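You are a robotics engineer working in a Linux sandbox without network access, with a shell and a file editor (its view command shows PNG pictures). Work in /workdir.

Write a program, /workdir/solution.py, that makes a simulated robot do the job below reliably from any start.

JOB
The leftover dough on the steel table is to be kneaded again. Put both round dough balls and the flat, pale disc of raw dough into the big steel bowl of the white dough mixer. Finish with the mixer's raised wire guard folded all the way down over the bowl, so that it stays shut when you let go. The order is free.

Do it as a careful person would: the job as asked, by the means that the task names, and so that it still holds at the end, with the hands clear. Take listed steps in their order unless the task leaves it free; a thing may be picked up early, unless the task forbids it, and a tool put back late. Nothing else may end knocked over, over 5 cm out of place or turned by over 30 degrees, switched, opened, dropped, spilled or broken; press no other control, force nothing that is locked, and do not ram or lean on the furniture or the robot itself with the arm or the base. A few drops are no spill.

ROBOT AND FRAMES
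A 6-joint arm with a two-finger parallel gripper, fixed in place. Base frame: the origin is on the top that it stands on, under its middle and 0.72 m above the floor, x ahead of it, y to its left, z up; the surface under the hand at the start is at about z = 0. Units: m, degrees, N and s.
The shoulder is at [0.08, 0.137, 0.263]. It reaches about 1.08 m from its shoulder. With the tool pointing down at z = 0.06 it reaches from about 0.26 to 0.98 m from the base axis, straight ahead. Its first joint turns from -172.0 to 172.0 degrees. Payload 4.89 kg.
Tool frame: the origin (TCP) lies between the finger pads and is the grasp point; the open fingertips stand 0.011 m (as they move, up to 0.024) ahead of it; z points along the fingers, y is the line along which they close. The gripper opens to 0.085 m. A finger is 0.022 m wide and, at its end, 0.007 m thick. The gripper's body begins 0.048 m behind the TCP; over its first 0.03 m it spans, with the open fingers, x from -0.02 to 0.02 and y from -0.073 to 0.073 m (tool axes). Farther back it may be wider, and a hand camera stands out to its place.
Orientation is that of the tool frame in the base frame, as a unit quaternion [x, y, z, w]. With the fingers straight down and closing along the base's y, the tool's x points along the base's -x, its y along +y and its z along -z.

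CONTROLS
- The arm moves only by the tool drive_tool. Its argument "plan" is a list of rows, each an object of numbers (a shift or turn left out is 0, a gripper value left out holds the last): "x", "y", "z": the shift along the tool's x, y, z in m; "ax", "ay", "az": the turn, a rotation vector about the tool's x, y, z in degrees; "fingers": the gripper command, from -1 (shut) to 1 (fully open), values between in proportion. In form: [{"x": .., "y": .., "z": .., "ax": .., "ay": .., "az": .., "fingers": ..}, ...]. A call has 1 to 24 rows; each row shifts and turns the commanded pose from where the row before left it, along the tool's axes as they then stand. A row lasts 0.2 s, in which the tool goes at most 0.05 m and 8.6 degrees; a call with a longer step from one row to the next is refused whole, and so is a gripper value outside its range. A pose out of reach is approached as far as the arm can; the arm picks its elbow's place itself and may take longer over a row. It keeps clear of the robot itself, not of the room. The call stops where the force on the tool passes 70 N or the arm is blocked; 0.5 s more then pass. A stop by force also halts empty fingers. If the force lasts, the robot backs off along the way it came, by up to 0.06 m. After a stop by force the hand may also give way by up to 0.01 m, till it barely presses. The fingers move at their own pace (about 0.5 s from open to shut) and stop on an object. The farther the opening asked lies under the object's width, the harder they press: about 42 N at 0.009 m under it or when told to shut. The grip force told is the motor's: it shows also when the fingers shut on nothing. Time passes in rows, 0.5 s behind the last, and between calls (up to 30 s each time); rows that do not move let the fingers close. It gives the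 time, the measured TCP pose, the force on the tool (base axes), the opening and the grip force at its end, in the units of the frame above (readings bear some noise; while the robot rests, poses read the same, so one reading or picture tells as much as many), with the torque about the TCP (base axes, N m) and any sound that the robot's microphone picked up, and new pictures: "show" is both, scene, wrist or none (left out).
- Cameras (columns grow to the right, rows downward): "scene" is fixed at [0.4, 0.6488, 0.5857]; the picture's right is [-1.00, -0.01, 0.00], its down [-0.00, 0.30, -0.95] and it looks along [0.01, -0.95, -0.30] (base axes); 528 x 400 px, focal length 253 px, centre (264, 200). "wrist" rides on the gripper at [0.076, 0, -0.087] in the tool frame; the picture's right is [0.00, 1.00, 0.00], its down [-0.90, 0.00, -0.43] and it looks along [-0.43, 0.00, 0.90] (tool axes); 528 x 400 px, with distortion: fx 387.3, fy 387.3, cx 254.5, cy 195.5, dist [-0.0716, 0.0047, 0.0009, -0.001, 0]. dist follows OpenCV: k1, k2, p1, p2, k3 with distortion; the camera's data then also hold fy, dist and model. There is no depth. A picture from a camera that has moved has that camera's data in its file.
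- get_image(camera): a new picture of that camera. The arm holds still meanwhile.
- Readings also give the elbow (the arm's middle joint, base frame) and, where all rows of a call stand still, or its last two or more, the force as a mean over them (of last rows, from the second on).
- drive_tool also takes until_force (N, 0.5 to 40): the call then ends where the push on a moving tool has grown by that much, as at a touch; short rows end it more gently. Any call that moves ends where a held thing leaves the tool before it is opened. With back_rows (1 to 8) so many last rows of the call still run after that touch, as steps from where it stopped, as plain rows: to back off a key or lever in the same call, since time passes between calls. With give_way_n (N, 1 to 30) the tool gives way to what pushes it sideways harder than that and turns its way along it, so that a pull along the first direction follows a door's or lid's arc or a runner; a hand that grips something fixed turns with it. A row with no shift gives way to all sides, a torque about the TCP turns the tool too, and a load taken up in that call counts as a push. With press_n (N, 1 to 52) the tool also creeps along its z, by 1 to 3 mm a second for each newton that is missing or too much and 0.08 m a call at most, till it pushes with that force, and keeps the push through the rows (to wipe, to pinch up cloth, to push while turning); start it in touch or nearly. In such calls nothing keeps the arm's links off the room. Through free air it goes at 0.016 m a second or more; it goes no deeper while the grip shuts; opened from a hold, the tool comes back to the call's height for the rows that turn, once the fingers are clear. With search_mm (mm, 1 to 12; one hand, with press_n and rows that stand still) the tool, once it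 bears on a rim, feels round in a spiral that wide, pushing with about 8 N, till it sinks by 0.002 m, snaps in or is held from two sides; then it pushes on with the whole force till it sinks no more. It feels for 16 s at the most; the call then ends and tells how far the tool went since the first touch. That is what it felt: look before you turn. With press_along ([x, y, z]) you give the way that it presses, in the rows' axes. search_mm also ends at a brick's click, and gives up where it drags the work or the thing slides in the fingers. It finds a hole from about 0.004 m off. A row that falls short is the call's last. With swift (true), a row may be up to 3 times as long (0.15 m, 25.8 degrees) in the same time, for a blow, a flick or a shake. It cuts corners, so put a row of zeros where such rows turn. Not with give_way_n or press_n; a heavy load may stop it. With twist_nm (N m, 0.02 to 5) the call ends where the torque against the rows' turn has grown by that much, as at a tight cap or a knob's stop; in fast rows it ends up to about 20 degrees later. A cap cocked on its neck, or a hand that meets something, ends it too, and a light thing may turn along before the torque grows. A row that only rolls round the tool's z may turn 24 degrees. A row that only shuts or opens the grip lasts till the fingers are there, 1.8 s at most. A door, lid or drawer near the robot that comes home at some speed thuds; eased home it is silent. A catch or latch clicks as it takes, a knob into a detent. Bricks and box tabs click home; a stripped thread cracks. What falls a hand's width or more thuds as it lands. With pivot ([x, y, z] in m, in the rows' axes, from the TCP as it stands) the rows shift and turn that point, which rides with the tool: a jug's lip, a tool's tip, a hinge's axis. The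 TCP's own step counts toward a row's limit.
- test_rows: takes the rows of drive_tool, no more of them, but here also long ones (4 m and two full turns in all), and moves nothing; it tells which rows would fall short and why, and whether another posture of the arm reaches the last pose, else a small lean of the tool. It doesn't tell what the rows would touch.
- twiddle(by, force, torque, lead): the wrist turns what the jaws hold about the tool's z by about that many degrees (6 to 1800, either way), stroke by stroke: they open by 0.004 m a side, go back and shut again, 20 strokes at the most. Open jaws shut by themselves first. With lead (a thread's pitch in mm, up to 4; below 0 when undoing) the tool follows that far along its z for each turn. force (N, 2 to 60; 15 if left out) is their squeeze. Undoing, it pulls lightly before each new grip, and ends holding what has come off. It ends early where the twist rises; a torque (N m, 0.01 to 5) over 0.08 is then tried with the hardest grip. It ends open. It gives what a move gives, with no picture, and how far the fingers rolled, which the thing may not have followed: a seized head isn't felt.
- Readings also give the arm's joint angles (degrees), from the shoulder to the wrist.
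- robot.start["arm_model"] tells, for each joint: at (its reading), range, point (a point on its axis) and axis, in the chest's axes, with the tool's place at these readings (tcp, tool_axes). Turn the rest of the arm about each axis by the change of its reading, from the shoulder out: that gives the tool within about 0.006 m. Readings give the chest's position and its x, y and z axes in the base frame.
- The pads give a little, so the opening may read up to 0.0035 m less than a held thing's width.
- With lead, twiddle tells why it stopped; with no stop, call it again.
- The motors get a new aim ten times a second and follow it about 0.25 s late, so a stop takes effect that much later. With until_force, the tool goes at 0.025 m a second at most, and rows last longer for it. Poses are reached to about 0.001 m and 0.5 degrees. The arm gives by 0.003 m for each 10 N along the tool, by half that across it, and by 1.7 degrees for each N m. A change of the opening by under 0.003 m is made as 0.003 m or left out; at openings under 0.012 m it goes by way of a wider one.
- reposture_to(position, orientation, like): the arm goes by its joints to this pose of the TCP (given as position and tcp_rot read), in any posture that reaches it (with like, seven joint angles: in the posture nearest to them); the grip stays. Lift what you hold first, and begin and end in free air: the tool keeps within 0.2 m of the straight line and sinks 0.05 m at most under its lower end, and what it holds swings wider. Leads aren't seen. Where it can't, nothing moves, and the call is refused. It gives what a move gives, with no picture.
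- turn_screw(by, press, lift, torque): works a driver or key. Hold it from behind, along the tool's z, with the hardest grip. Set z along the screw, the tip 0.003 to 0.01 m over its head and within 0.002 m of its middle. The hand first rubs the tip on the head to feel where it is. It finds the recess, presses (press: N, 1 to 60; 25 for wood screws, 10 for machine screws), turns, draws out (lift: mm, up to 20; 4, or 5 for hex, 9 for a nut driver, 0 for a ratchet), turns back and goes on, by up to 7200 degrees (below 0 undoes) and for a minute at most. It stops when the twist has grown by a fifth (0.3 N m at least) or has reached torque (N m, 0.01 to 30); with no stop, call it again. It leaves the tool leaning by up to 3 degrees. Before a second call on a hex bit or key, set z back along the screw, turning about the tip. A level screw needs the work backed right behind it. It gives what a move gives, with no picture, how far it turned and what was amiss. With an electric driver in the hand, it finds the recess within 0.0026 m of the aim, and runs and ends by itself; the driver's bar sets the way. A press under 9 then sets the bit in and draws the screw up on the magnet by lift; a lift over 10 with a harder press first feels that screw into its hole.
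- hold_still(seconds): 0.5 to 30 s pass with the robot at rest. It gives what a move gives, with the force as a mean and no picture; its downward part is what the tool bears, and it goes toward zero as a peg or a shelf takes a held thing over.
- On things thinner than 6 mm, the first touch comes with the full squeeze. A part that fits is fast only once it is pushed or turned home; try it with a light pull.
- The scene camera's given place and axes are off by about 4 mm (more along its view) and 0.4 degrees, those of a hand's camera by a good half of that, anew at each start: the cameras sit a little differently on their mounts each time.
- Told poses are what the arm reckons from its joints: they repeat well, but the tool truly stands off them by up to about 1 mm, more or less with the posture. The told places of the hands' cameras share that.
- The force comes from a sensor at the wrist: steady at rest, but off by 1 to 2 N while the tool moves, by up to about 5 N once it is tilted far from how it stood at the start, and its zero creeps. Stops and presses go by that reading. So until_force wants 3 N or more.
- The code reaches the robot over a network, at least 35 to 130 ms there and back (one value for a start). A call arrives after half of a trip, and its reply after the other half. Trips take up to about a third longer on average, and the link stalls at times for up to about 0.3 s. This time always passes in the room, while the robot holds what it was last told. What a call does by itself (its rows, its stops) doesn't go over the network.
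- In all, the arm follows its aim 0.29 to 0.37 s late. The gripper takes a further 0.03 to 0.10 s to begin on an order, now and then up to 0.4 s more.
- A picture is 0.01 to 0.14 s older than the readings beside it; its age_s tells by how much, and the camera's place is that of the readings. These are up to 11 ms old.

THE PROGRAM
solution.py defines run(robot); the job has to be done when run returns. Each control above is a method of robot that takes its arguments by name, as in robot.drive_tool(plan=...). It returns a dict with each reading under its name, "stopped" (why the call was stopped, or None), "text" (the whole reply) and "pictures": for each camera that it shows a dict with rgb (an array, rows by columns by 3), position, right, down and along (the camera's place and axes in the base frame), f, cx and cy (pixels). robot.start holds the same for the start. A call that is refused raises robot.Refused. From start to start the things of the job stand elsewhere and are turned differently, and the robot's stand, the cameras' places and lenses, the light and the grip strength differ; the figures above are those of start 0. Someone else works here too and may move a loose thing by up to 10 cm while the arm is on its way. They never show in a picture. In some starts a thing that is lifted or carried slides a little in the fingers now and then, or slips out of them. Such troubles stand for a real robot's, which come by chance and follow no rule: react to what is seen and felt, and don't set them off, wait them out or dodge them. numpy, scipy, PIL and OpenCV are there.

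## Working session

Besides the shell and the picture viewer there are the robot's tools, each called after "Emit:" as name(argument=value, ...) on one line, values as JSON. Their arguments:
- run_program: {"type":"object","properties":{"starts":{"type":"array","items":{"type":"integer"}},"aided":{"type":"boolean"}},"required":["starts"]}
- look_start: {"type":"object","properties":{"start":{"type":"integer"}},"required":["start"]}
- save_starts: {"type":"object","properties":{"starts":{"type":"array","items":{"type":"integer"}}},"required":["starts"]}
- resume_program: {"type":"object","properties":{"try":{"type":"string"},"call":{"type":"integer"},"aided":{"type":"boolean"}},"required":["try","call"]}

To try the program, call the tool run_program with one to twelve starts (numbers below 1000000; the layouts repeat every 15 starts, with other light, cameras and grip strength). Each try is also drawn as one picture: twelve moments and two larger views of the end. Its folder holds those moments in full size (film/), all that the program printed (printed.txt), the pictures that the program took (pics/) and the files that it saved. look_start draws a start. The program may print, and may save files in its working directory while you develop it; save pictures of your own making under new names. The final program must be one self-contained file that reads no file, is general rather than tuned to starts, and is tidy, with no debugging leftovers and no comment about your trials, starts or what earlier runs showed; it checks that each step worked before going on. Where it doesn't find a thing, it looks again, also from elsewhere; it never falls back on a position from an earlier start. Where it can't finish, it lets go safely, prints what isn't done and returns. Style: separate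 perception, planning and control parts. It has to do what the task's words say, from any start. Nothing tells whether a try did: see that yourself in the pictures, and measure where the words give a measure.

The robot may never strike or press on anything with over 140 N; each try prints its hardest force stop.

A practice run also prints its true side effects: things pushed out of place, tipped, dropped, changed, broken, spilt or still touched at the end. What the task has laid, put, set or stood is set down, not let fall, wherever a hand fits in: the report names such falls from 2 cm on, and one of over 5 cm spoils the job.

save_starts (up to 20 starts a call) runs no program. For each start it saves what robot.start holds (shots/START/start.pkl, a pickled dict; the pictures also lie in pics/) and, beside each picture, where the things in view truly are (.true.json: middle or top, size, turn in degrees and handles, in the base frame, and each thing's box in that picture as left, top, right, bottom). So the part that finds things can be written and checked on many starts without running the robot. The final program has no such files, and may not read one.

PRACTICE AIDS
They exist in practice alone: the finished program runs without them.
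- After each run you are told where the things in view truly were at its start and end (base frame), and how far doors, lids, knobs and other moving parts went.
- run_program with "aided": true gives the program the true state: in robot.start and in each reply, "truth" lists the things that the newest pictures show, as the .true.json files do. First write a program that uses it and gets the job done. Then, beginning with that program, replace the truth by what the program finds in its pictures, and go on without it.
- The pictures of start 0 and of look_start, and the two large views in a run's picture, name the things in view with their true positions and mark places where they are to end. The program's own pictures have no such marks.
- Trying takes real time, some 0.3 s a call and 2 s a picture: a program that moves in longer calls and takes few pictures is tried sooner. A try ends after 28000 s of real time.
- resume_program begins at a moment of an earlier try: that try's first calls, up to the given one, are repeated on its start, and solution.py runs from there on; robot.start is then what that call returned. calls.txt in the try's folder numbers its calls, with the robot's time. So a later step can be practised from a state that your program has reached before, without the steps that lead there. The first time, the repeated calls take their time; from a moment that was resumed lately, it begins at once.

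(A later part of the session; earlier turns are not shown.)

View /workdir/v/a.png

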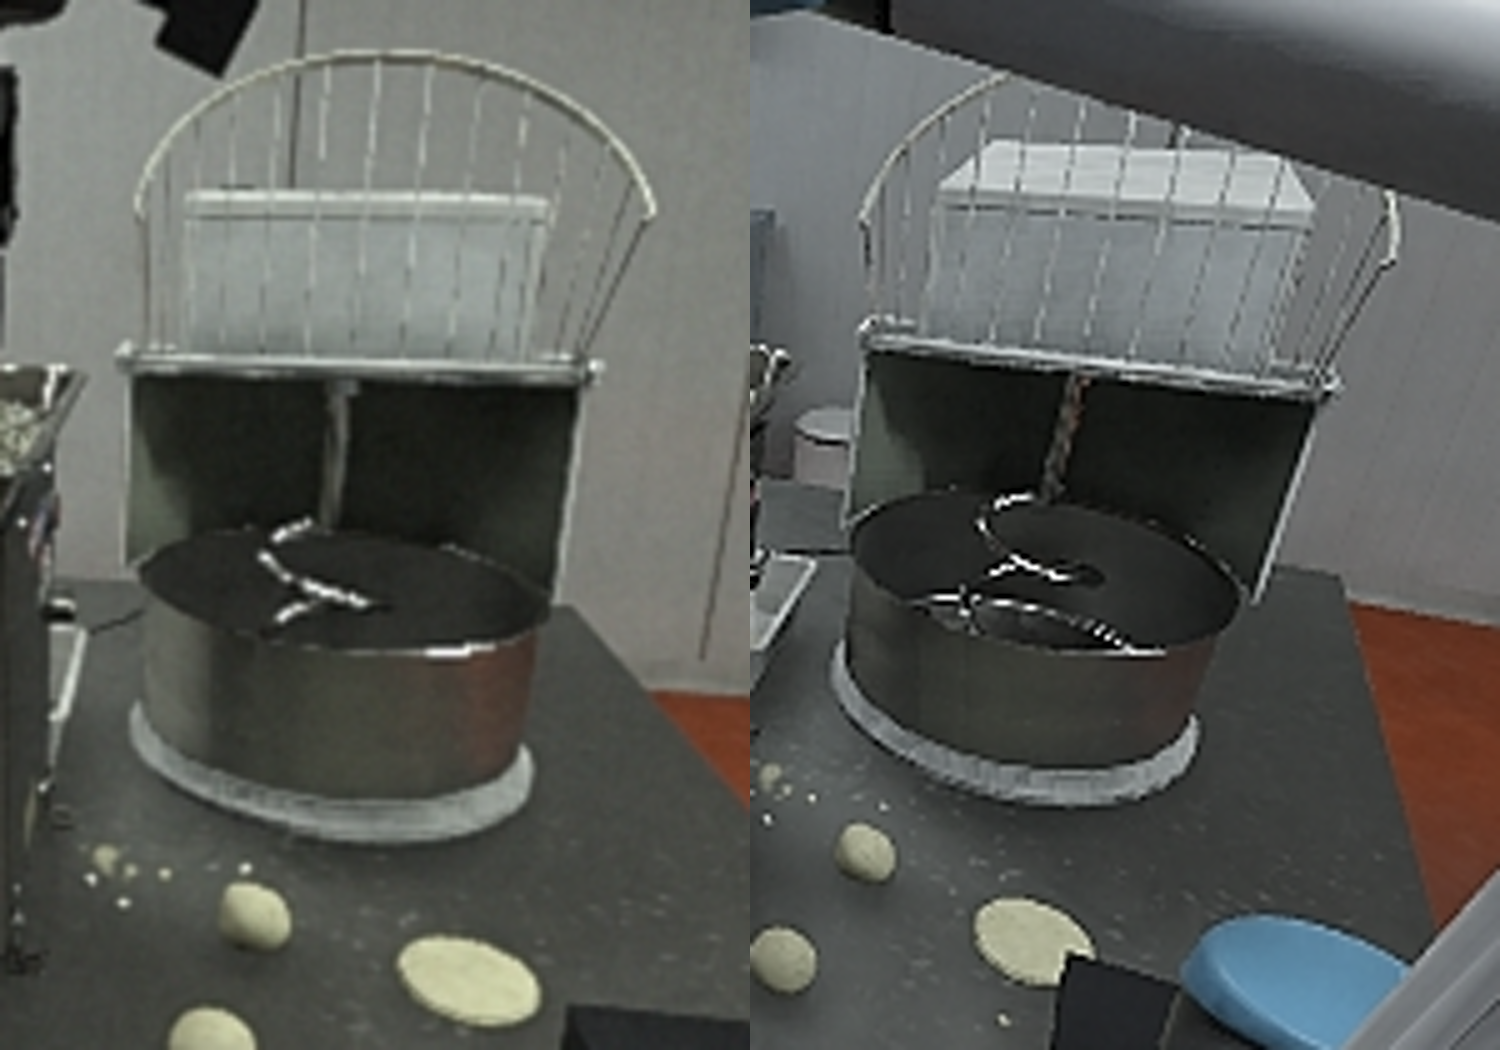

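View /workdir/v/b.png

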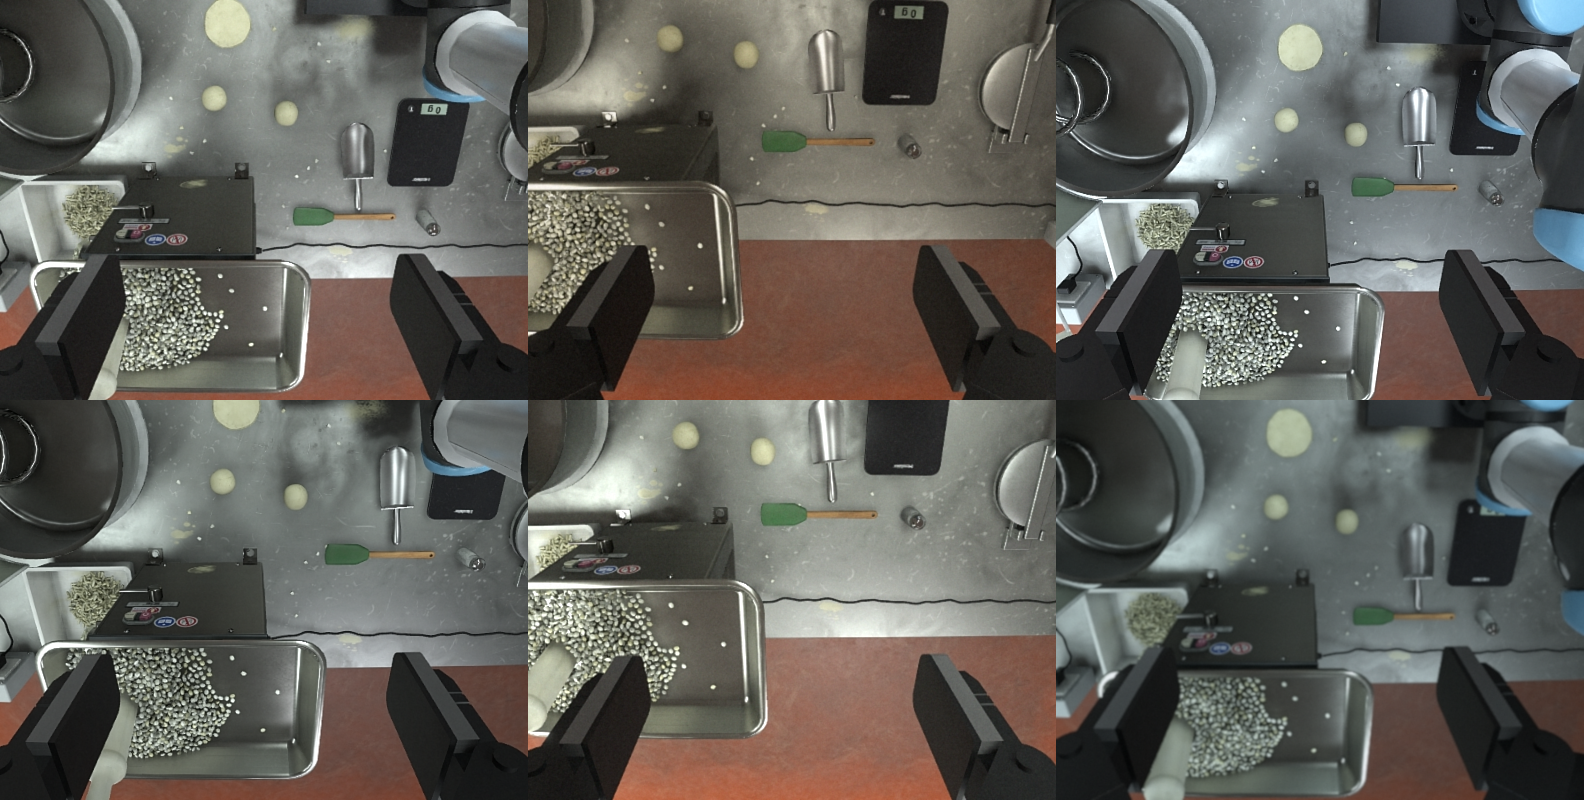

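```bash
cd /workdir; cat > lib.py <<'E'
import numpy as np, cv2, pickle
from scipy.spatial.transform import Rotation as Rot
np.set_printoptions(precision=4,suppress=True,linewidth=150)
def frame(z,x):
    z=np.array(z,float);z/=np.linalg.norm(z)
    x=np.array(x,float);x-=z*(x@z);x/=np.linalg.norm(x)
    return np.column_stack([x,np.cross(z,x),z])
def down(yaw=90,pitch=0,roll=0):
    """yaw: heading of tool x (camera side); pitch>0: fingers lean away from the camera side"""
    c,s=np.cos(np.radians(yaw)),np.sin(np.radians(yaw))
    R=frame([0,0,-1],[c,s,0])
    return R@Rot.from_euler('y',-pitch,degrees=True).as_matrix()@Rot.from_euler('x',roll,degrees=True).as_matrix()
class Arm:
    def __init__(s,robot):
        s.r=robot;s.last=robot.start;s.n=0
    @property
    def p(s): return np.array(s.last['position'],float)
    @property
    def R(s): return Rot.from_quat(s.last['tcp_rot']).as_matrix()
    @property
    def F(s): return np.array(s.last['contact_force'],float)
    def log(s,tag=''):
        l=s.last
        print(tag,'t',l['t'],'p',l['position'],'z',s.R[:,2].round(2),'F',l['contact_force'],'T',l['ft_torque'],'w',l['width'],'g',l['grip_force'],'q',l['joint angles'],'STOP '+str(l['stopped']) if l['stopped'] else '', [x for x in l['text'].split('\n') if 'sound' in x or 'heard' in x])
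    def rows(s,poses,step=0.04,ang=8):
        p,R=s.p,s.R;out=[]
        for P,Q in poses:
            P=np.array(P,float)
            if Q is None: Q=R
            rv=Rot.from_matrix(R.T@Q).as_rotvec()
            n=max(1,int(np.ceil(max(np.linalg.norm(P-p)/step,np.degrees(np.linalg.norm(rv))/ang))))
            d=(P-p)/n;dR=Rot.from_rotvec(rv/n).as_matrix();a=np.degrees(rv/n)
            for i in range(n):
                t=R.T@d
                out.append(dict(x=t[0],y=t[1],z=t[2],ax=a[0],ay=a[1],az=a[2]))
                R=R@dR
            p=P
        return [{k:float(v) for k,v in r.items()} for r in out]
    def path(s,poses,step=0.04,ang=8,fingers=None,tag='',**kw):
        rows=s.rows(poses,step,ang)
        if fingers is not None: rows[0]['fingers']=float(fingers)
        for i in range(0,len(rows),24):
            s.last=s.r.drive_tool(plan=rows[i:i+24],**kw)
            if s.last['stopped']: break
        s.log(tag)
        return s.last['stopped']
    def go(s,P,Q=None,**kw): return s.path([(P,Q)],**kw)
    def grip(s,w,tag='grip'):
        s.last=s.r.drive_tool(plan=[dict(fingers=float(np.clip(w/0.085*2-1,-1,1)))]);s.log(tag)
    def look(s,cam='wrist',name=None):
        r=s.r.get_image(camera=cam);pic=r['pictures'][cam]
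        return pic
E
cat > mk.sh <<'E'
#!/bin/bash
cat lib.py $1 > solution.py
E
chmod +x mk.sh
cat > e1.py <<'E'
def run(robot):
    a=Arm(robot)
    a.go([0.33,-0.15,0.56],down(90,0)); a.look(); a.look('scene')
    print(a.last['text'])
    a.go([0.24,-0.30,0.50],down(90,0)); a.look()
    a.go([0.24,-0.30,0.50],down(90,30)); a.look()
    a.go([0.24,-0.35,0.60],down(90,55)); a.look();a.look('scene')
    a.go([0.24,-0.52,0.45],down(90,0)); a.look();a.look('scene')
    a.go([0.05,-0.50,0.50],down(125,35)); a.look()
    a.go([-0.05,-0.62,0.55],down(155,45)); a.look();a.look('scene')
    a.go([0.10,-0.45,0.45],down(90,-20)); a.look()
    a.go([0.17,-0.38,0.30],down(90,-20)); a.look()
    a.go([0.17,-0.37,0.10],down(90,0)); a.look()
    a.go([0.326,-0.40,0.13],down(90,0)); a.look();a.look('scene')
E
./mk.sh e1.py
```

```text
(no output)
```

Emit:
run_program(starts=[0], aided=true)

```text
start 0: the program ran to its end; ended at 23 s after 27 calls; force stops 0; side effects: none; picture: runs/002_start0/film.png
truly, at the start (base frame, m): masa ball middle [0.326, -0.402, 0.022]; masa ball middle [0.359, -0.242, 0.02]; raw arepa middle [0.17, -0.369, 0.007]; mixer guard middle [0.237, -0.752, 0.518], turned to 134.5 degrees (shut 0.0, open 134.0)
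truly, at the end (base frame, m): masa ball middle [0.326, -0.402, 0.022]; masa ball middle [0.359, -0.242, 0.02]; raw arepa middle [0.17, -0.369, 0.007]; mixer guard middle [0.237, -0.752, 0.518], turned to 134.5 degrees (shut 0.0, open 134.0); head lock lever middle [0.496, -0.526, 0.227], turned to 0.0 degrees (shut 0.0, open 90.0); flour scoop middle [0.408, -0.065, 0.021], turned 7.0 degrees; mixer bowl middle [0.24, -0.759, 0.083], turned to 0.0 degrees (shut 0.0, open 360.0); silicone spatula middle [0.548, -0.08, 0.007], turned -90.0 degrees; feed tray middle [0.631, -0.447, 0.383], turned -90.0 degrees
truly, parts that move: mixer guard turns from 0 (shut) to 134 (open) degrees: 134.5 at the start, 134.5 to 134.5 on the way, 134.5 at the end; grinder stop button slides from 0 (shut) to 4 (open) mm: -0 at the start, -0 to -0 on the way, -0 at the end; grinder start button slides from 0 (shut) to 4 (open) mm: -0 at the start, -0 to -0 on the way, -0 at the end; head lock lever turns from 0 (shut) to 90 (open) degrees: 0 at the start, 0 to 0 on the way, 0 at the end; dough spiral turns from 0 (shut) to 360 (open) degrees: 0 at the start, 0 to 0 on the way, 0 at the end; mixer bowl turns from 0 (shut) to 360 (open) degrees: 0 at the start, 0 to 0 on the way, 0 at the end; mixer bowl turns from 0 (shut) to 360 (open) degrees: 0 at the start, 0 to 0 on the way, 0 at the end
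 t 3.2 p [0.3299, -0.1503, 0.56] z [ 0.01  0.   -1.  ] F [0.2, -0.2, -0.5] T [0.05, 0.01, -0.01] w 0.0853 g 0.1 q [-55.1, -25.4, 0.0, 92.0, 66.6, 89.6, 35.0]  []
t: 3.2
position: [0.3299, -0.1503, 0.56]
tcp_rot: [0.708, 0.706, 0.003, 0.001]
contact_force: [0.2, -0.2, -0.5]
ft_torque: [0.05, 0.01, -0.01]
width: 0.0853
grip_force: 0.1
joint angles: [-55.1, -25.4, 0.0, 92.0, 66.6, 89.6, 35.0]
elbow: [-0.0379, 0.1533, 0.6471]
joints allow a turn about the tool's z of: [140.0, -210.0]
chest position: [-0.0001, 0.0001, 0.2629]
chest axes: [[1.0, 0.0, 0.0], [0.0, 1.0, 0.0], [0.0, 0.0, 1.0]]
 t 5.2 p [0.2397, -0.2998, 0.5007] z [-0. -0. -1.] F [0.7, 0.1, 0.6] T [0.0, 0.1, -0.01] w 0.0853 g 0.0 q [-81.6, -22.1, 0.0, 99.5, 77.4, 90.1, 8.4]  []
 t 7.0 p [0.2406, -0.2996, 0.5006] z [ 0.   -0.5  -0.87] F [0.0, -0.3, 1.1] T [0.12, -0.01, 0.02] w 0.0853 g 0.0 q [-76.7, -37.4, 0.0, 118.4, 110.1, 96.5, 11.7]  []
 t 8.7 p [0.241, -0.35, 0.5995] z [-0.   -0.82 -0.57] F [-1.2, -0.7, 1.9] T [0.3, -0.1, 0.16] w 0.0853 g 0.0 q [-74.5, -36.5, 0.0, 118.9, 136.5, 102.7, 8.9]  []
 t 11.2 p [0.2404, -0.5203, 0.4505] z [-0.01 -0.   -1.  ] F [-0.3, 0.2, 0.3] T [-0.02, -0.06, 0.01] w 0.0853 g 0.0 q [-84.8, 5.7, 0.0, 83.4, 89.3, 90.4, 5.0]  []
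 t 13.3 p [0.113, -0.5075, 0.4832] z [ 0.19 -0.35 -0.92] F [-0.1, -0.2, 0.5] T [0.07, 0.02, 0.02] w 0.0853 g 0.0 q [-107.6, -11.8, 0.0, 102.2, 107.1, 73.2, -38.0]  []
 t 14.4 p [0.1122, -0.5083, 0.4841] z [ 0.19 -0.35 -0.92] F [-0.2, 0.3, 0.7] T [0.01, -0.01, 0.0] w 0.0853 g 0.1 q [-107.7, -11.6, 0.0, 101.9, 106.8, 73.1, -38.1]  []
 t 16.9 p [0.0999, -0.4494, 0.4495] z [-0.    0.33 -0.94] F [-0.2, 0.1, -1.2] T [0.07, -0.04, -0.03] w 0.0853 g 0.1 q [-100.2, 3.9, 0.0, 82.7, 67.4, 93.5, -10.0]  []
 t 18.8 p [0.1698, -0.3795, 0.3004] z [ 0.    0.35 -0.94] F [-1.0, 0.4, -1.2] T [0.02, -0.14, -0.06] w 0.0853 g 0.1 q [-93.1, -1.1, 0.0, 109.8, 88.4, 90.9, -2.9]  []
 t 21.0 p [0.1697, -0.3702, 0.1006] z [-0.01  0.   -1.  ] F [-0.2, -0.3, 0.5] T [0.05, -0.02, 0.0] w 0.0853 g 0.1 q [-93.6, 9.2, 0.0, 140.9, 150.1, 90.4, -3.4]  []
 t 22.9 p [0.3258, -0.3995, 0.13] z [ 0.  0. -1.] F [-0.3, -0.1, -0.2] T [0.05, -0.04, 0.01] w 0.0853 g 0.0 q [-72.6, 15.0, 0.0, 125.2, 140.2, 90.0, 17.6]  []
```

```bash
cd /workdir; ls runs/002_start0 runs/002_start0/pics; cat runs/002_start0/calls.txt | cut -c1-200; cat > mont.py <<'E'
import sys,glob,cv2,numpy as np,os
def mont(files,out,cols=3,s=1.0):
    ims=[]
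    for f in files:
        m=cv2.imread(f)
        if m.shape[:2]!=(400,528): m=cv2.resize(m,(528,400),interpolation=cv2.INTER_AREA)
        if s!=1: m=cv2.resize(m,None,fx=s,fy=s,interpolation=cv2.INTER_AREA if s<1 else cv2.INTER_CUBIC)
        cv2.putText(m,os.path.basename(f)[:-4],(3,14),0,0.45,(0,255,255),1);ims.append(m)
    while len(ims)%cols: ims.append(ims[0]*0)
    cv2.imwrite(out,np.vstack([np.hstack(ims[i:i+cols]) for i in range(0,len(ims),cols)]))
if __name__=='__main__':
    mont(sys.argv[4:],sys.argv[1],int(sys.argv[2]),float(sys.argv[3]))
E
python3 mont.py v/a.png 3 1 runs/002_start0/pics/*wrist.png;python3 mont.py v/b.png 3 1 runs/002_start0/pics/*scene.png
```

```text
runs/002_start0:
calls.txt
film
film.png
pics
printed.txt
solution.py

runs/002_start0/pics:
000_scene.json
000_scene.png
000_wrist.json
000_wrist.png
002_wrist.json
002_wrist.png
003_scene.json
003_scene.png
005_wrist.json
005_wrist.png
007_wrist.json
007_wrist.png
010_wrist.json
010_wrist.png
011_scene.json
011_scene.png
013_wrist.json
013_wrist.png
014_scene.json
014_scene.png
016_wrist.json
016_wrist.png
018_wrist.json
018_wrist.png
019_scene.json
019_scene.png
021_wrist.json
021_wrist.png
023_wrist.json
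023_wrist.png
026_wrist.json
026_wrist.png
028_wrist.json
028_wrist.png
029_scene.json
029_scene.png
1 3.2 s drive_tool
2 3.3 s get_image
3 3.4 s get_image
4 5.2 s drive_tool
5 5.4 s get_image
6 7.0 s drive_tool
7 7.1 s get_image
8 8.7 s drive_tool
9 8.8 s get_image
10 9.0 s get_image
11 11.2 s drive_tool
12 11.3 s get_image
13 11.5 s get_image
14 13.3 s drive_tool
15 13.4 s get_image
16 14.4 s drive_tool
17 14.5 s get_image
18 14.7 s get_image
19 16.9 s drive_tool
20 17.0 s get_image
21 18.8 s drive_tool
22 18.9 s get_image
23 21.0 s drive_tool
24 21.1 s get_image
25 22.9 s drive_tool
26 23.1 s get_image
27 23.2 s get_image
```

View /workdir/v/a.png

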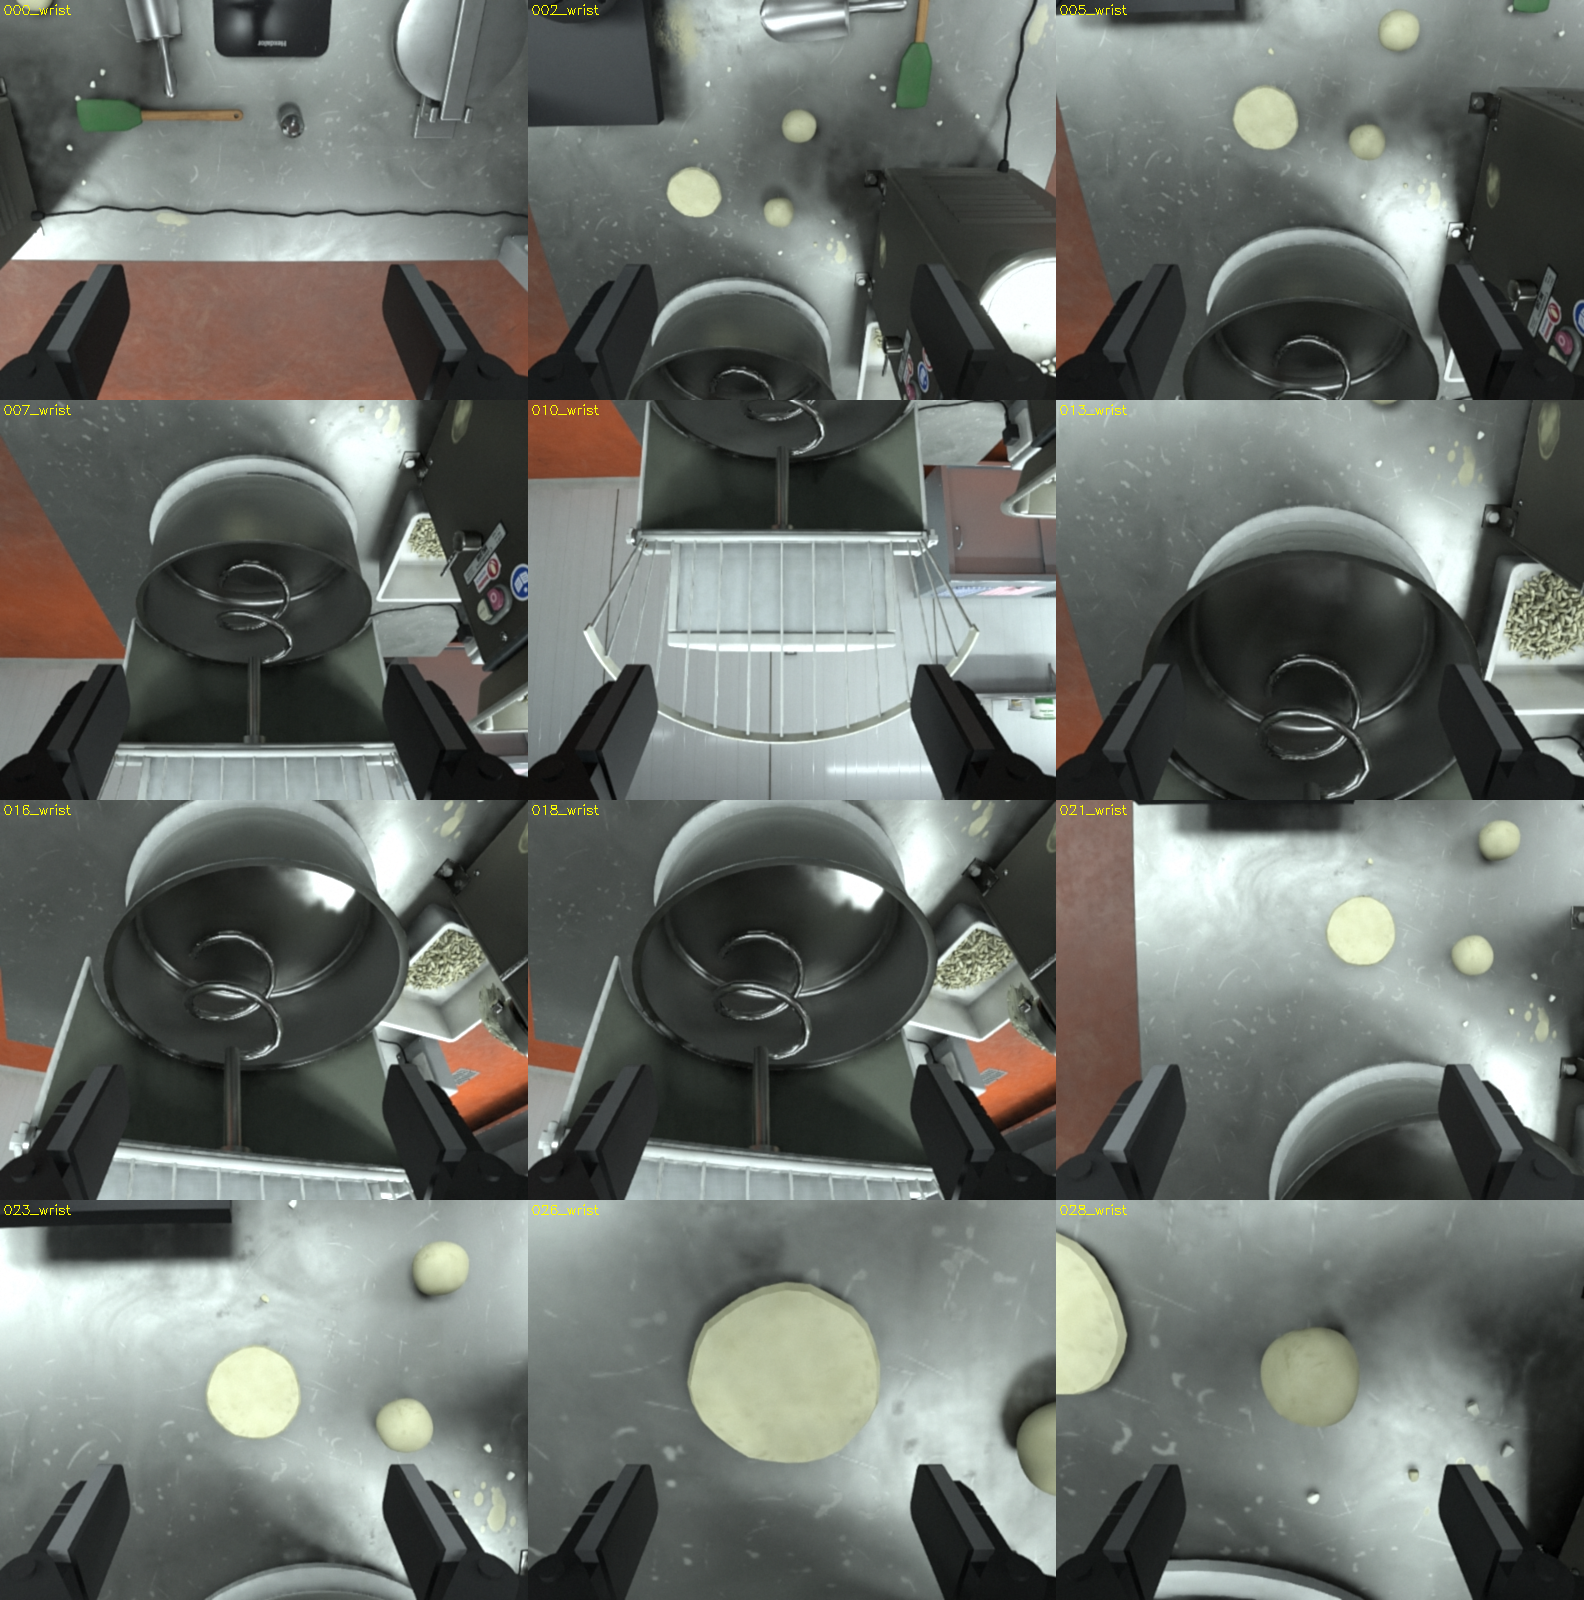

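View /workdir/runs/002_start0/film.png

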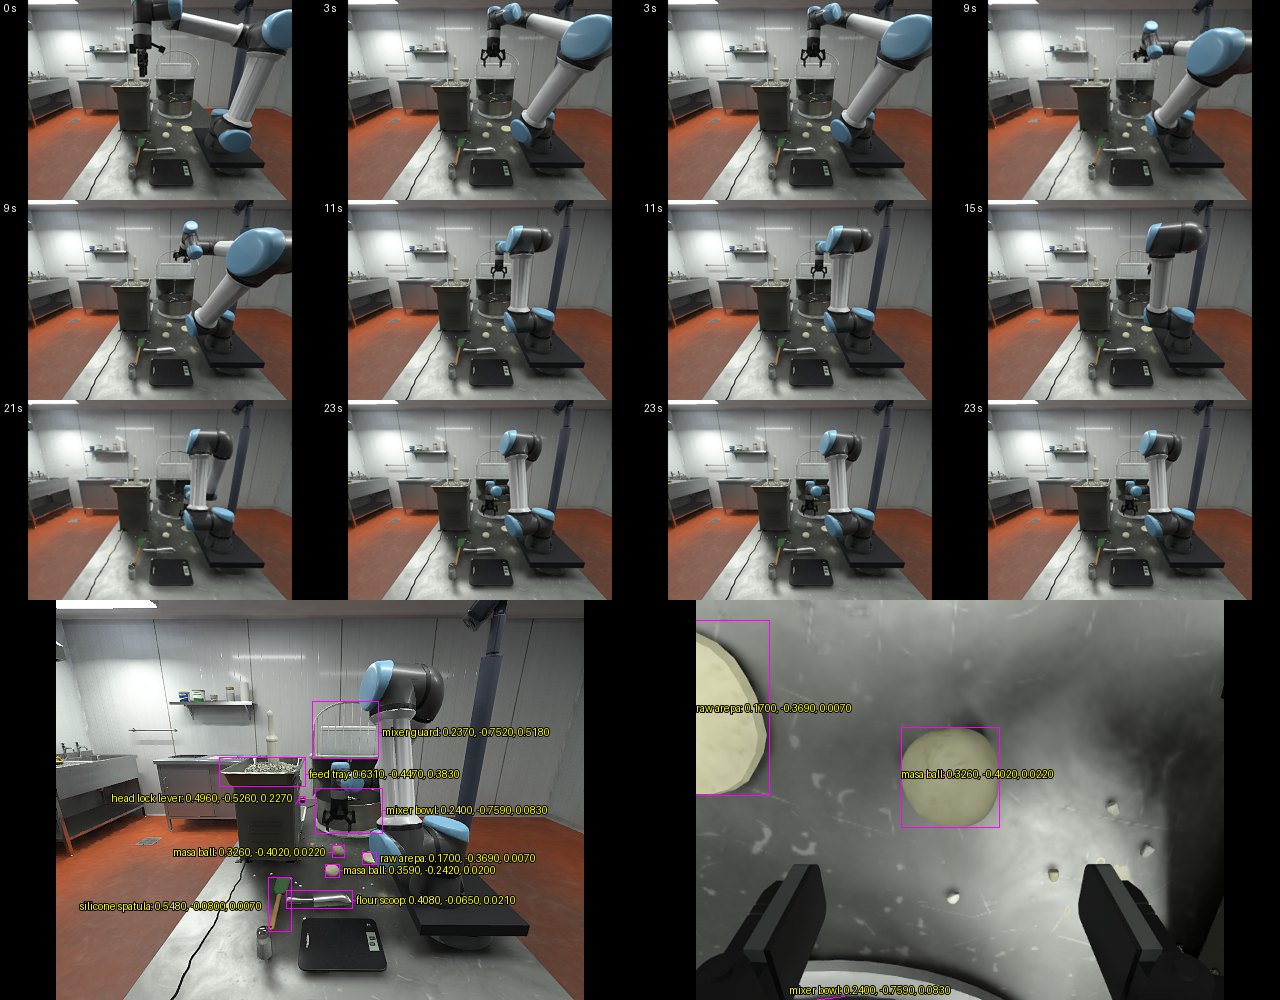

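```bash
cd /workdir; cat > cam.py <<'E'
import numpy as np, cv2, json
np.set_printoptions(precision=4,suppress=True,linewidth=150)
def load(f):
    d=json.load(open(f[:-4]+'.json'));d={k:(np.array(v) if isinstance(v,list) else v) for k,v in d.items()}
    d['rgb']=cv2.imread(f)[:,:,::-1].copy();return d
def K(p): return np.array([[p['f'],0,p['cx']],[0,p.get('fy',p['f']),p['cy']],[0,0,1.]])
def D(p): return np.array(p.get('dist',np.zeros(5)),float)
def A(p): return np.array([p['right'],p['down'],p['along']])
def rays(p,uv):
    n=cv2.undistortPoints(np.array(uv,float).reshape(-1,1,2),K(p),D(p)).reshape(-1,2)
    return np.c_[n,np.ones(len(n))]@A(p)
def onz(p,uv,z,ax=2):
    r=rays(p,uv);return p['position']+r*((z-p['position'][ax])/r[:,ax])[:,None]
def proj(p,X):
    c=(np.array(X,float).reshape(-1,3)-p['position'])@A(p).T
    return cv2.projectPoints(c,np.zeros(3),np.zeros(3),K(p),D(p))[0].reshape(-1,2)
def tri(obs):
    M=np.zeros((3,3));b=np.zeros(3)
    for p,uv in obs:
        r=rays(p,[uv])[0];r/=np.linalg.norm(r);Q=np.eye(3)-np.outer(r,r);M+=Q;b+=Q@p['position']
    return np.linalg.solve(M,b)
def circ(c,r,z,n=90):
    a=np.linspace(0,2*np.pi,n);return np.c_[c[0]+r*np.cos(a),c[1]+r*np.sin(a),np.full(n,z)]
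def draw(p,curves,s=2):
    m=cv2.resize(p['rgb'][:,:,::-1],None,fx=s,fy=s,interpolation=cv2.INTER_CUBIC)
    cols=[(0,0,255),(0,255,0),(255,0,0),(0,255,255),(255,0,255),(255,255,0)]
    for i,c in enumerate(curves):
        c=np.array(c,float).reshape(-1,3);d=(c-p['position'])@A(p).T
        c=c[(d[:,2]>0.02)&(np.hypot(d[:,0],d[:,1])<1.3*d[:,2])]
        if not len(c): continue
        for u in proj(p,c): cv2.circle(m,tuple(np.round((u+0.5)*s-0.5).astype(int).tolist()),1,cols[i%6],-1)
    return m
E
python3 - <<'E'
from cam import *
P={i:load(f'runs/002_start0/pics/{i:03d}_wrist.png') for i in (2,5,7,10,13,16,21,23,26,28)}
print('edge',onz(P[21],[(78,10),(82,250)],0))
# disc outline
for i in (23,26,21):
    p=P[i];rgb=p['rgb'].astype(float);m=((rgb[...,0]+rgb[...,1])/2-rgb[...,2]>14).astype(np.uint8)
    cs,_=cv2.findContours(m,0,1)
    for c in cs:
        if cv2.contourArea(c)>2000:
            X=onz(p,c[:,0],0.008)[:,:2];ce=X.mean(0)
            w=[np.ptp(X@[np.cos(a),np.sin(a)]) for a in np.radians(np.arange(0,180,15))]
            print(i,ce,np.round(w,4))
c=(0.24,-0.759)
a=np.linspace(0,np.pi,40)
cv=[circ(c,0.17,0.19),circ(c,0.18,0.0),circ(c,0.18,0.03),circ(c,0.136,0.036),[[0.24+t,-0.777,0.409] for t in np.linspace(-.2,.2,21)]+[[0.24,-0.775,0.693]]]
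cv2.imwrite('v/a.png',np.vstack([np.hstack([draw(P[i],cv,1.5) for i in r]) for r in ((7,13),(16,10))]))
E
```

```text
edge [[-0.1551 -0.2013  0.    ]
 [-0.1595 -0.5491  0.    ]]
23 [ 0.3295 -0.4077] [0.0615 0.0597 0.0571 0.0562 0.0576 0.0572 0.057  0.0588 0.0609 0.0625 0.0638 0.0637]
23 [ 0.1693 -0.3728] [0.0979 0.0985 0.0989 0.0979 0.0986 0.0986 0.098  0.0985 0.0981 0.098  0.0984 0.0985]
23 [ 0.3631 -0.2428] [0.0604 0.0616 0.0619 0.0622 0.0602 0.0574 0.0548 0.0537 0.055  0.0571 0.0592 0.0598]
26 [ 0.3163 -0.4149] [0.0357 0.0243 0.0259 0.0347 0.0446 0.0545 0.0618 0.0656 0.0655 0.0622 0.0563 0.0469]
26 [ 0.1698 -0.371 ] [0.0978 0.0979 0.0985 0.0979 0.0986 0.099  0.0985 0.0984 0.0979 0.0985 0.0974 0.0975]
21 [ 0.168  -0.3732] [0.099  0.0988 0.0989 0.098  0.0988 0.0986 0.0966 0.0986 0.0981 0.0978 0.0983 0.0985]
21 [-0.2247 -0.4348] [0.1463 0.2827 0.4007 0.4914 0.5487 0.5685 0.5539 0.5266 0.4634 0.3806 0.2988 0.2127]
```

View /workdir/v/a.png

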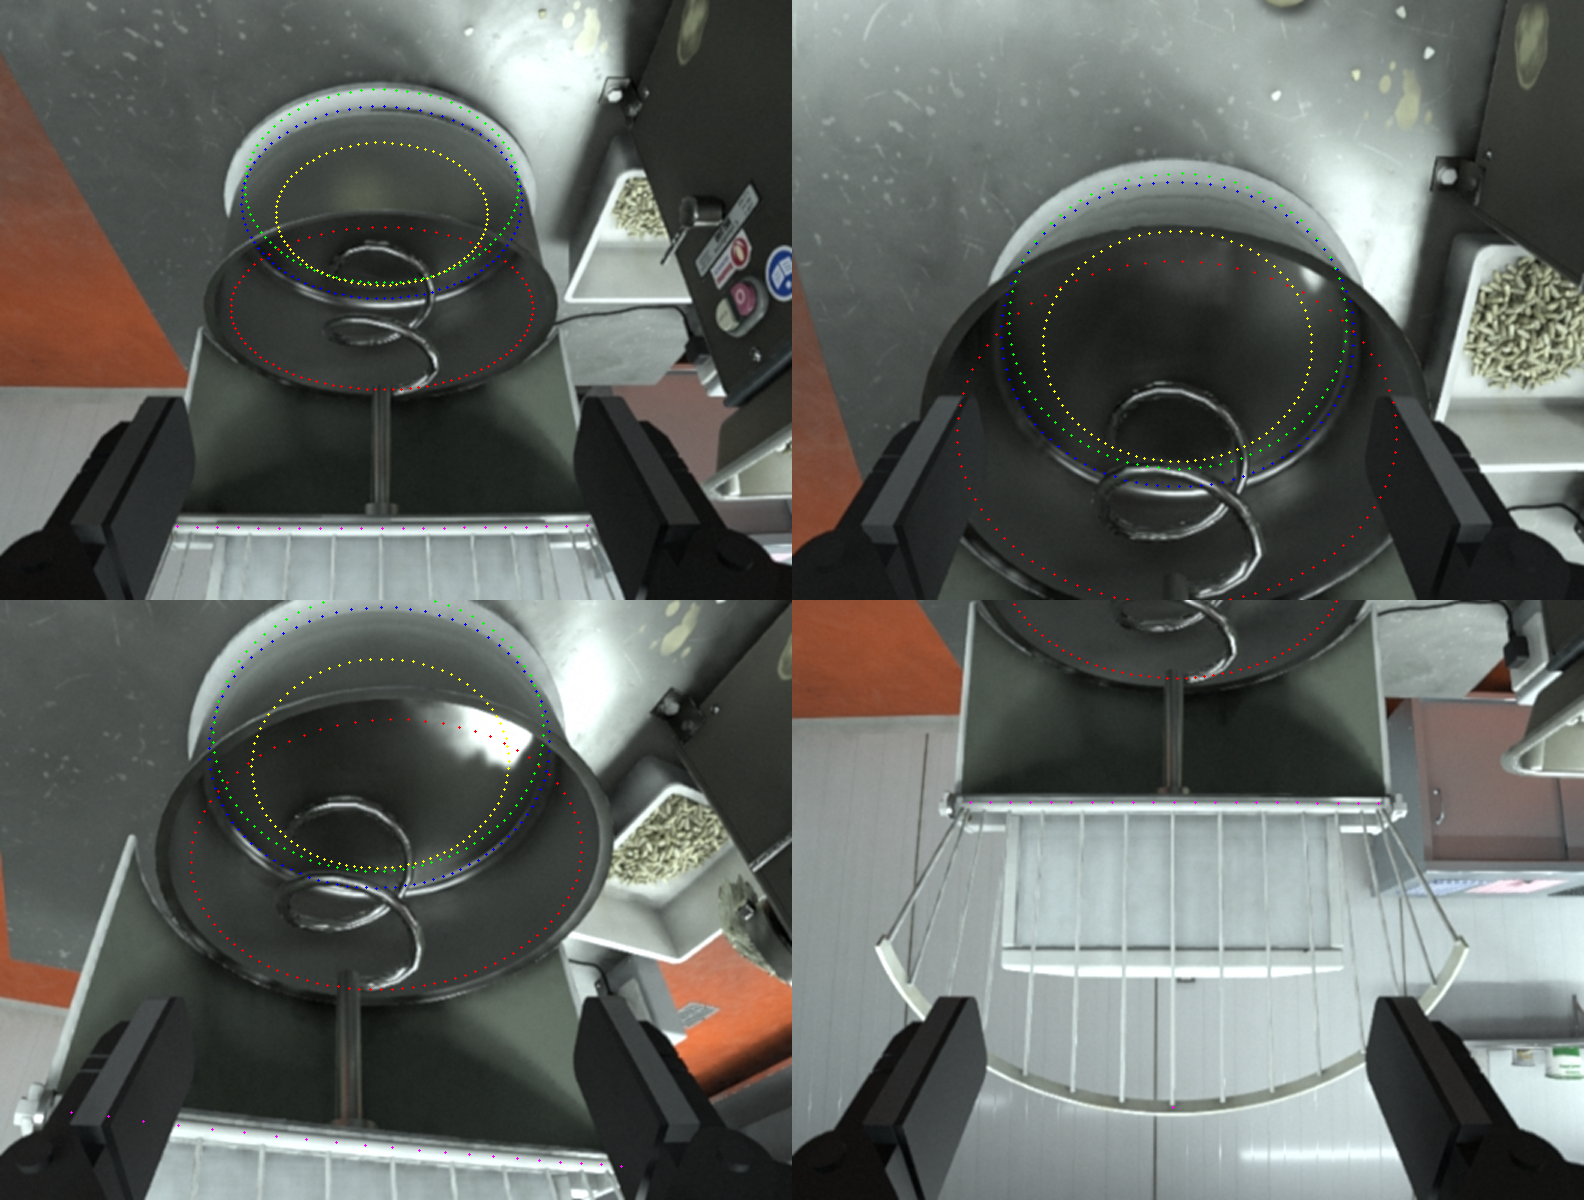

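```bash
cd /workdir; python3 - <<'E'
from cam import *
from scipy.optimize import least_squares
P={i:load(f'runs/002_start0/pics/{i:03d}_wrist.png') for i in (2,5,7,10,13,16,21,23,26,28)}
obs={7:[(204,305),(558,303),(380,212),(380,395)],13:[(383,227),(130,390)],16:[(156,255),(613,240),(400,88),(360,402)]}
def f(x):
    return np.concatenate([np.linalg.norm(onz(P[i],(np.array(u)+.5)/1.5-.5,x[3])[:,:2]-x[:2],axis=1)-x[2] for i,u in obs.items()])
r=least_squares(f,[.24,-.76,.2,.2]);print(r.x,r.fun)
u=lambda *a:(np.array(a)+.5)/1.5-.5
print('ring',onz(P[7],[u(380,82)],0),onz(P[13],[u(383,158)],0),onz(P[7],[u(224,190),u(537,190)],0.02))
print('shaft bottom',tri([(P[7],u(381,387)),(P[16],u(348,370)),(P[10],u(381,70))]))
print('shaft top',tri([(P[7],u(381,505)),(P[16],u(350,518)),(P[10],u(384,188))]))
print('spiral end',tri([(P[13],u(320,438)),(P[16],u(292,222))]))
print('side wall tip',tri([(P[7],u(201,329)),(P[16],u(133,238))]))
S=load('shots/3/pics/000_scene.png');S2=load('shots/14/pics/000_scene.png')
print('band end',tri([(P[10],u(88,342)),(S,(270+652/5,95+215/5))]),tri([(P[10],u(673,342)),(S,(270+141/5,95+215/5))]))
print('band top',tri([(P[10],u(381,510)),(S,(270+380/5,95+55/5))]))
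c=(0.24,-0.759)
a=np.linspace(0,np.pi,40)
t=np.linspace(0,1,80)
cv=[circ(c,r.x[2],r.x[3]),circ(c,0.2,0.0),circ(c,0.2,0.03),circ(c,0.17,0.036),circ((0.24,-0.835),0.06,0.05)]
cv2.imwrite('v/a.png',np.vstack([np.hstack([draw(P[i],cv,1.5) for i in r]) for r in ((7,13),(16,5))]))
E
```

```text
[ 0.2392 -0.761   0.1959  0.1889] [ 0.0024  0.0029 -0.0054 -0.0069 -0.001   0.0033  0.0011  0.0029 -0.0019  0.0026]
ring [[ 0.2386 -0.5701  0.    ]] [[ 0.2369 -0.5645  0.    ]] [[ 0.0425 -0.7122  0.02  ]
 [ 0.4355 -0.7127  0.02  ]]
shaft bottom [ 0.2383 -0.853   0.222 ]
shaft top [ 0.2403 -0.8555  0.3653]
spiral end [ 0.1701 -0.8579  0.0351]
side wall tip [ 0.0226 -0.7892  0.1776]
band end [ 0.0198 -0.664   0.5556] [ 0.4437 -0.6337  0.5555]
band top [ 0.2393 -0.7532  0.6923]
```

View /workdir/v/a.png

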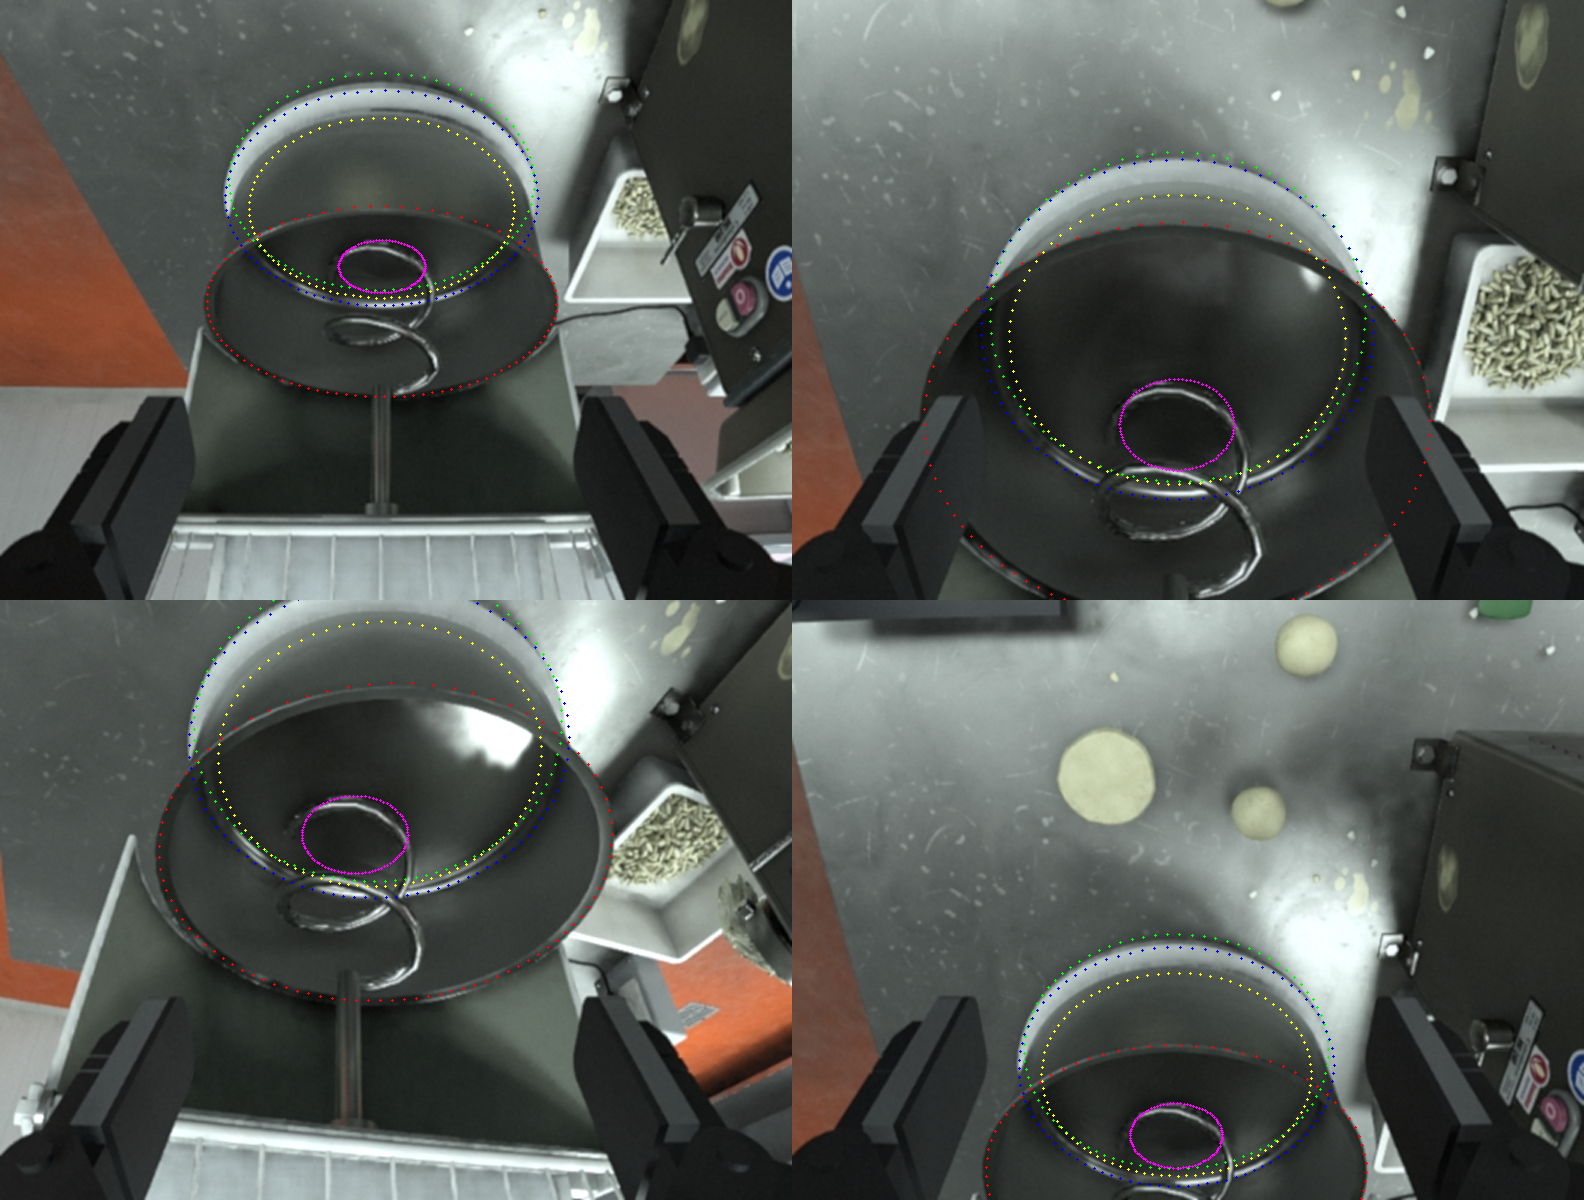

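```bash
cd /workdir; cat >> lib.py <<'E'
def truth(a,cam='wrist'):
    r=a.r.get_image(camera=cam)
    for t in r.get('truth',[]):
        if 'masa' in t['name'] or 'arepa' in t['name']: print('   ',t['name'],t['centre'],t.get('top_z'))
        if 'guard' in t['name']: print('   guard',t['now'])
    return r.get('truth',[])
E
cat > e2.py <<'E'
def run(robot):
    a=Arm(robot)
    a.go([0.24,-0.30,0.50],down(90,0))
    print(robot.test_rows(plan=a.rows([([0.24,-0.52,0.45],down(90,0)),([0.05,-0.50,0.50],down(125,35))],step=1,ang=90))['text'])
    a.go([0.17,-0.32,0.06],down(90,0)); truth(a)
    a.go([0.17,-0.32,0.02],down(90,0))
    a.go([0.17,-0.32,0.0],down(90,0),until_force=4,step=0.002); print(a.last['text'])
    z=a.p[2]
    a.go([0.17,-0.32,z+0.003],down(90,0)); truth(a)
    a.go([0.17,-0.369+0.033,z+0.003],down(90,0),step=0.004); truth(a)
    a.grip(0.078); truth(a)
    a.go(a.p+[0,0,0.01],step=0.003); truth(a)
    a.go(a.p+[0,0,0.04],step=0.005); truth(a)
    a.go(a.p+[0,0,0.08],step=0.01); truth(a);a.look('scene')
    a.last=robot.hold_still(seconds=3);a.log();truth(a)
E
./mk.sh e2.py
```

```text
(no output)
```

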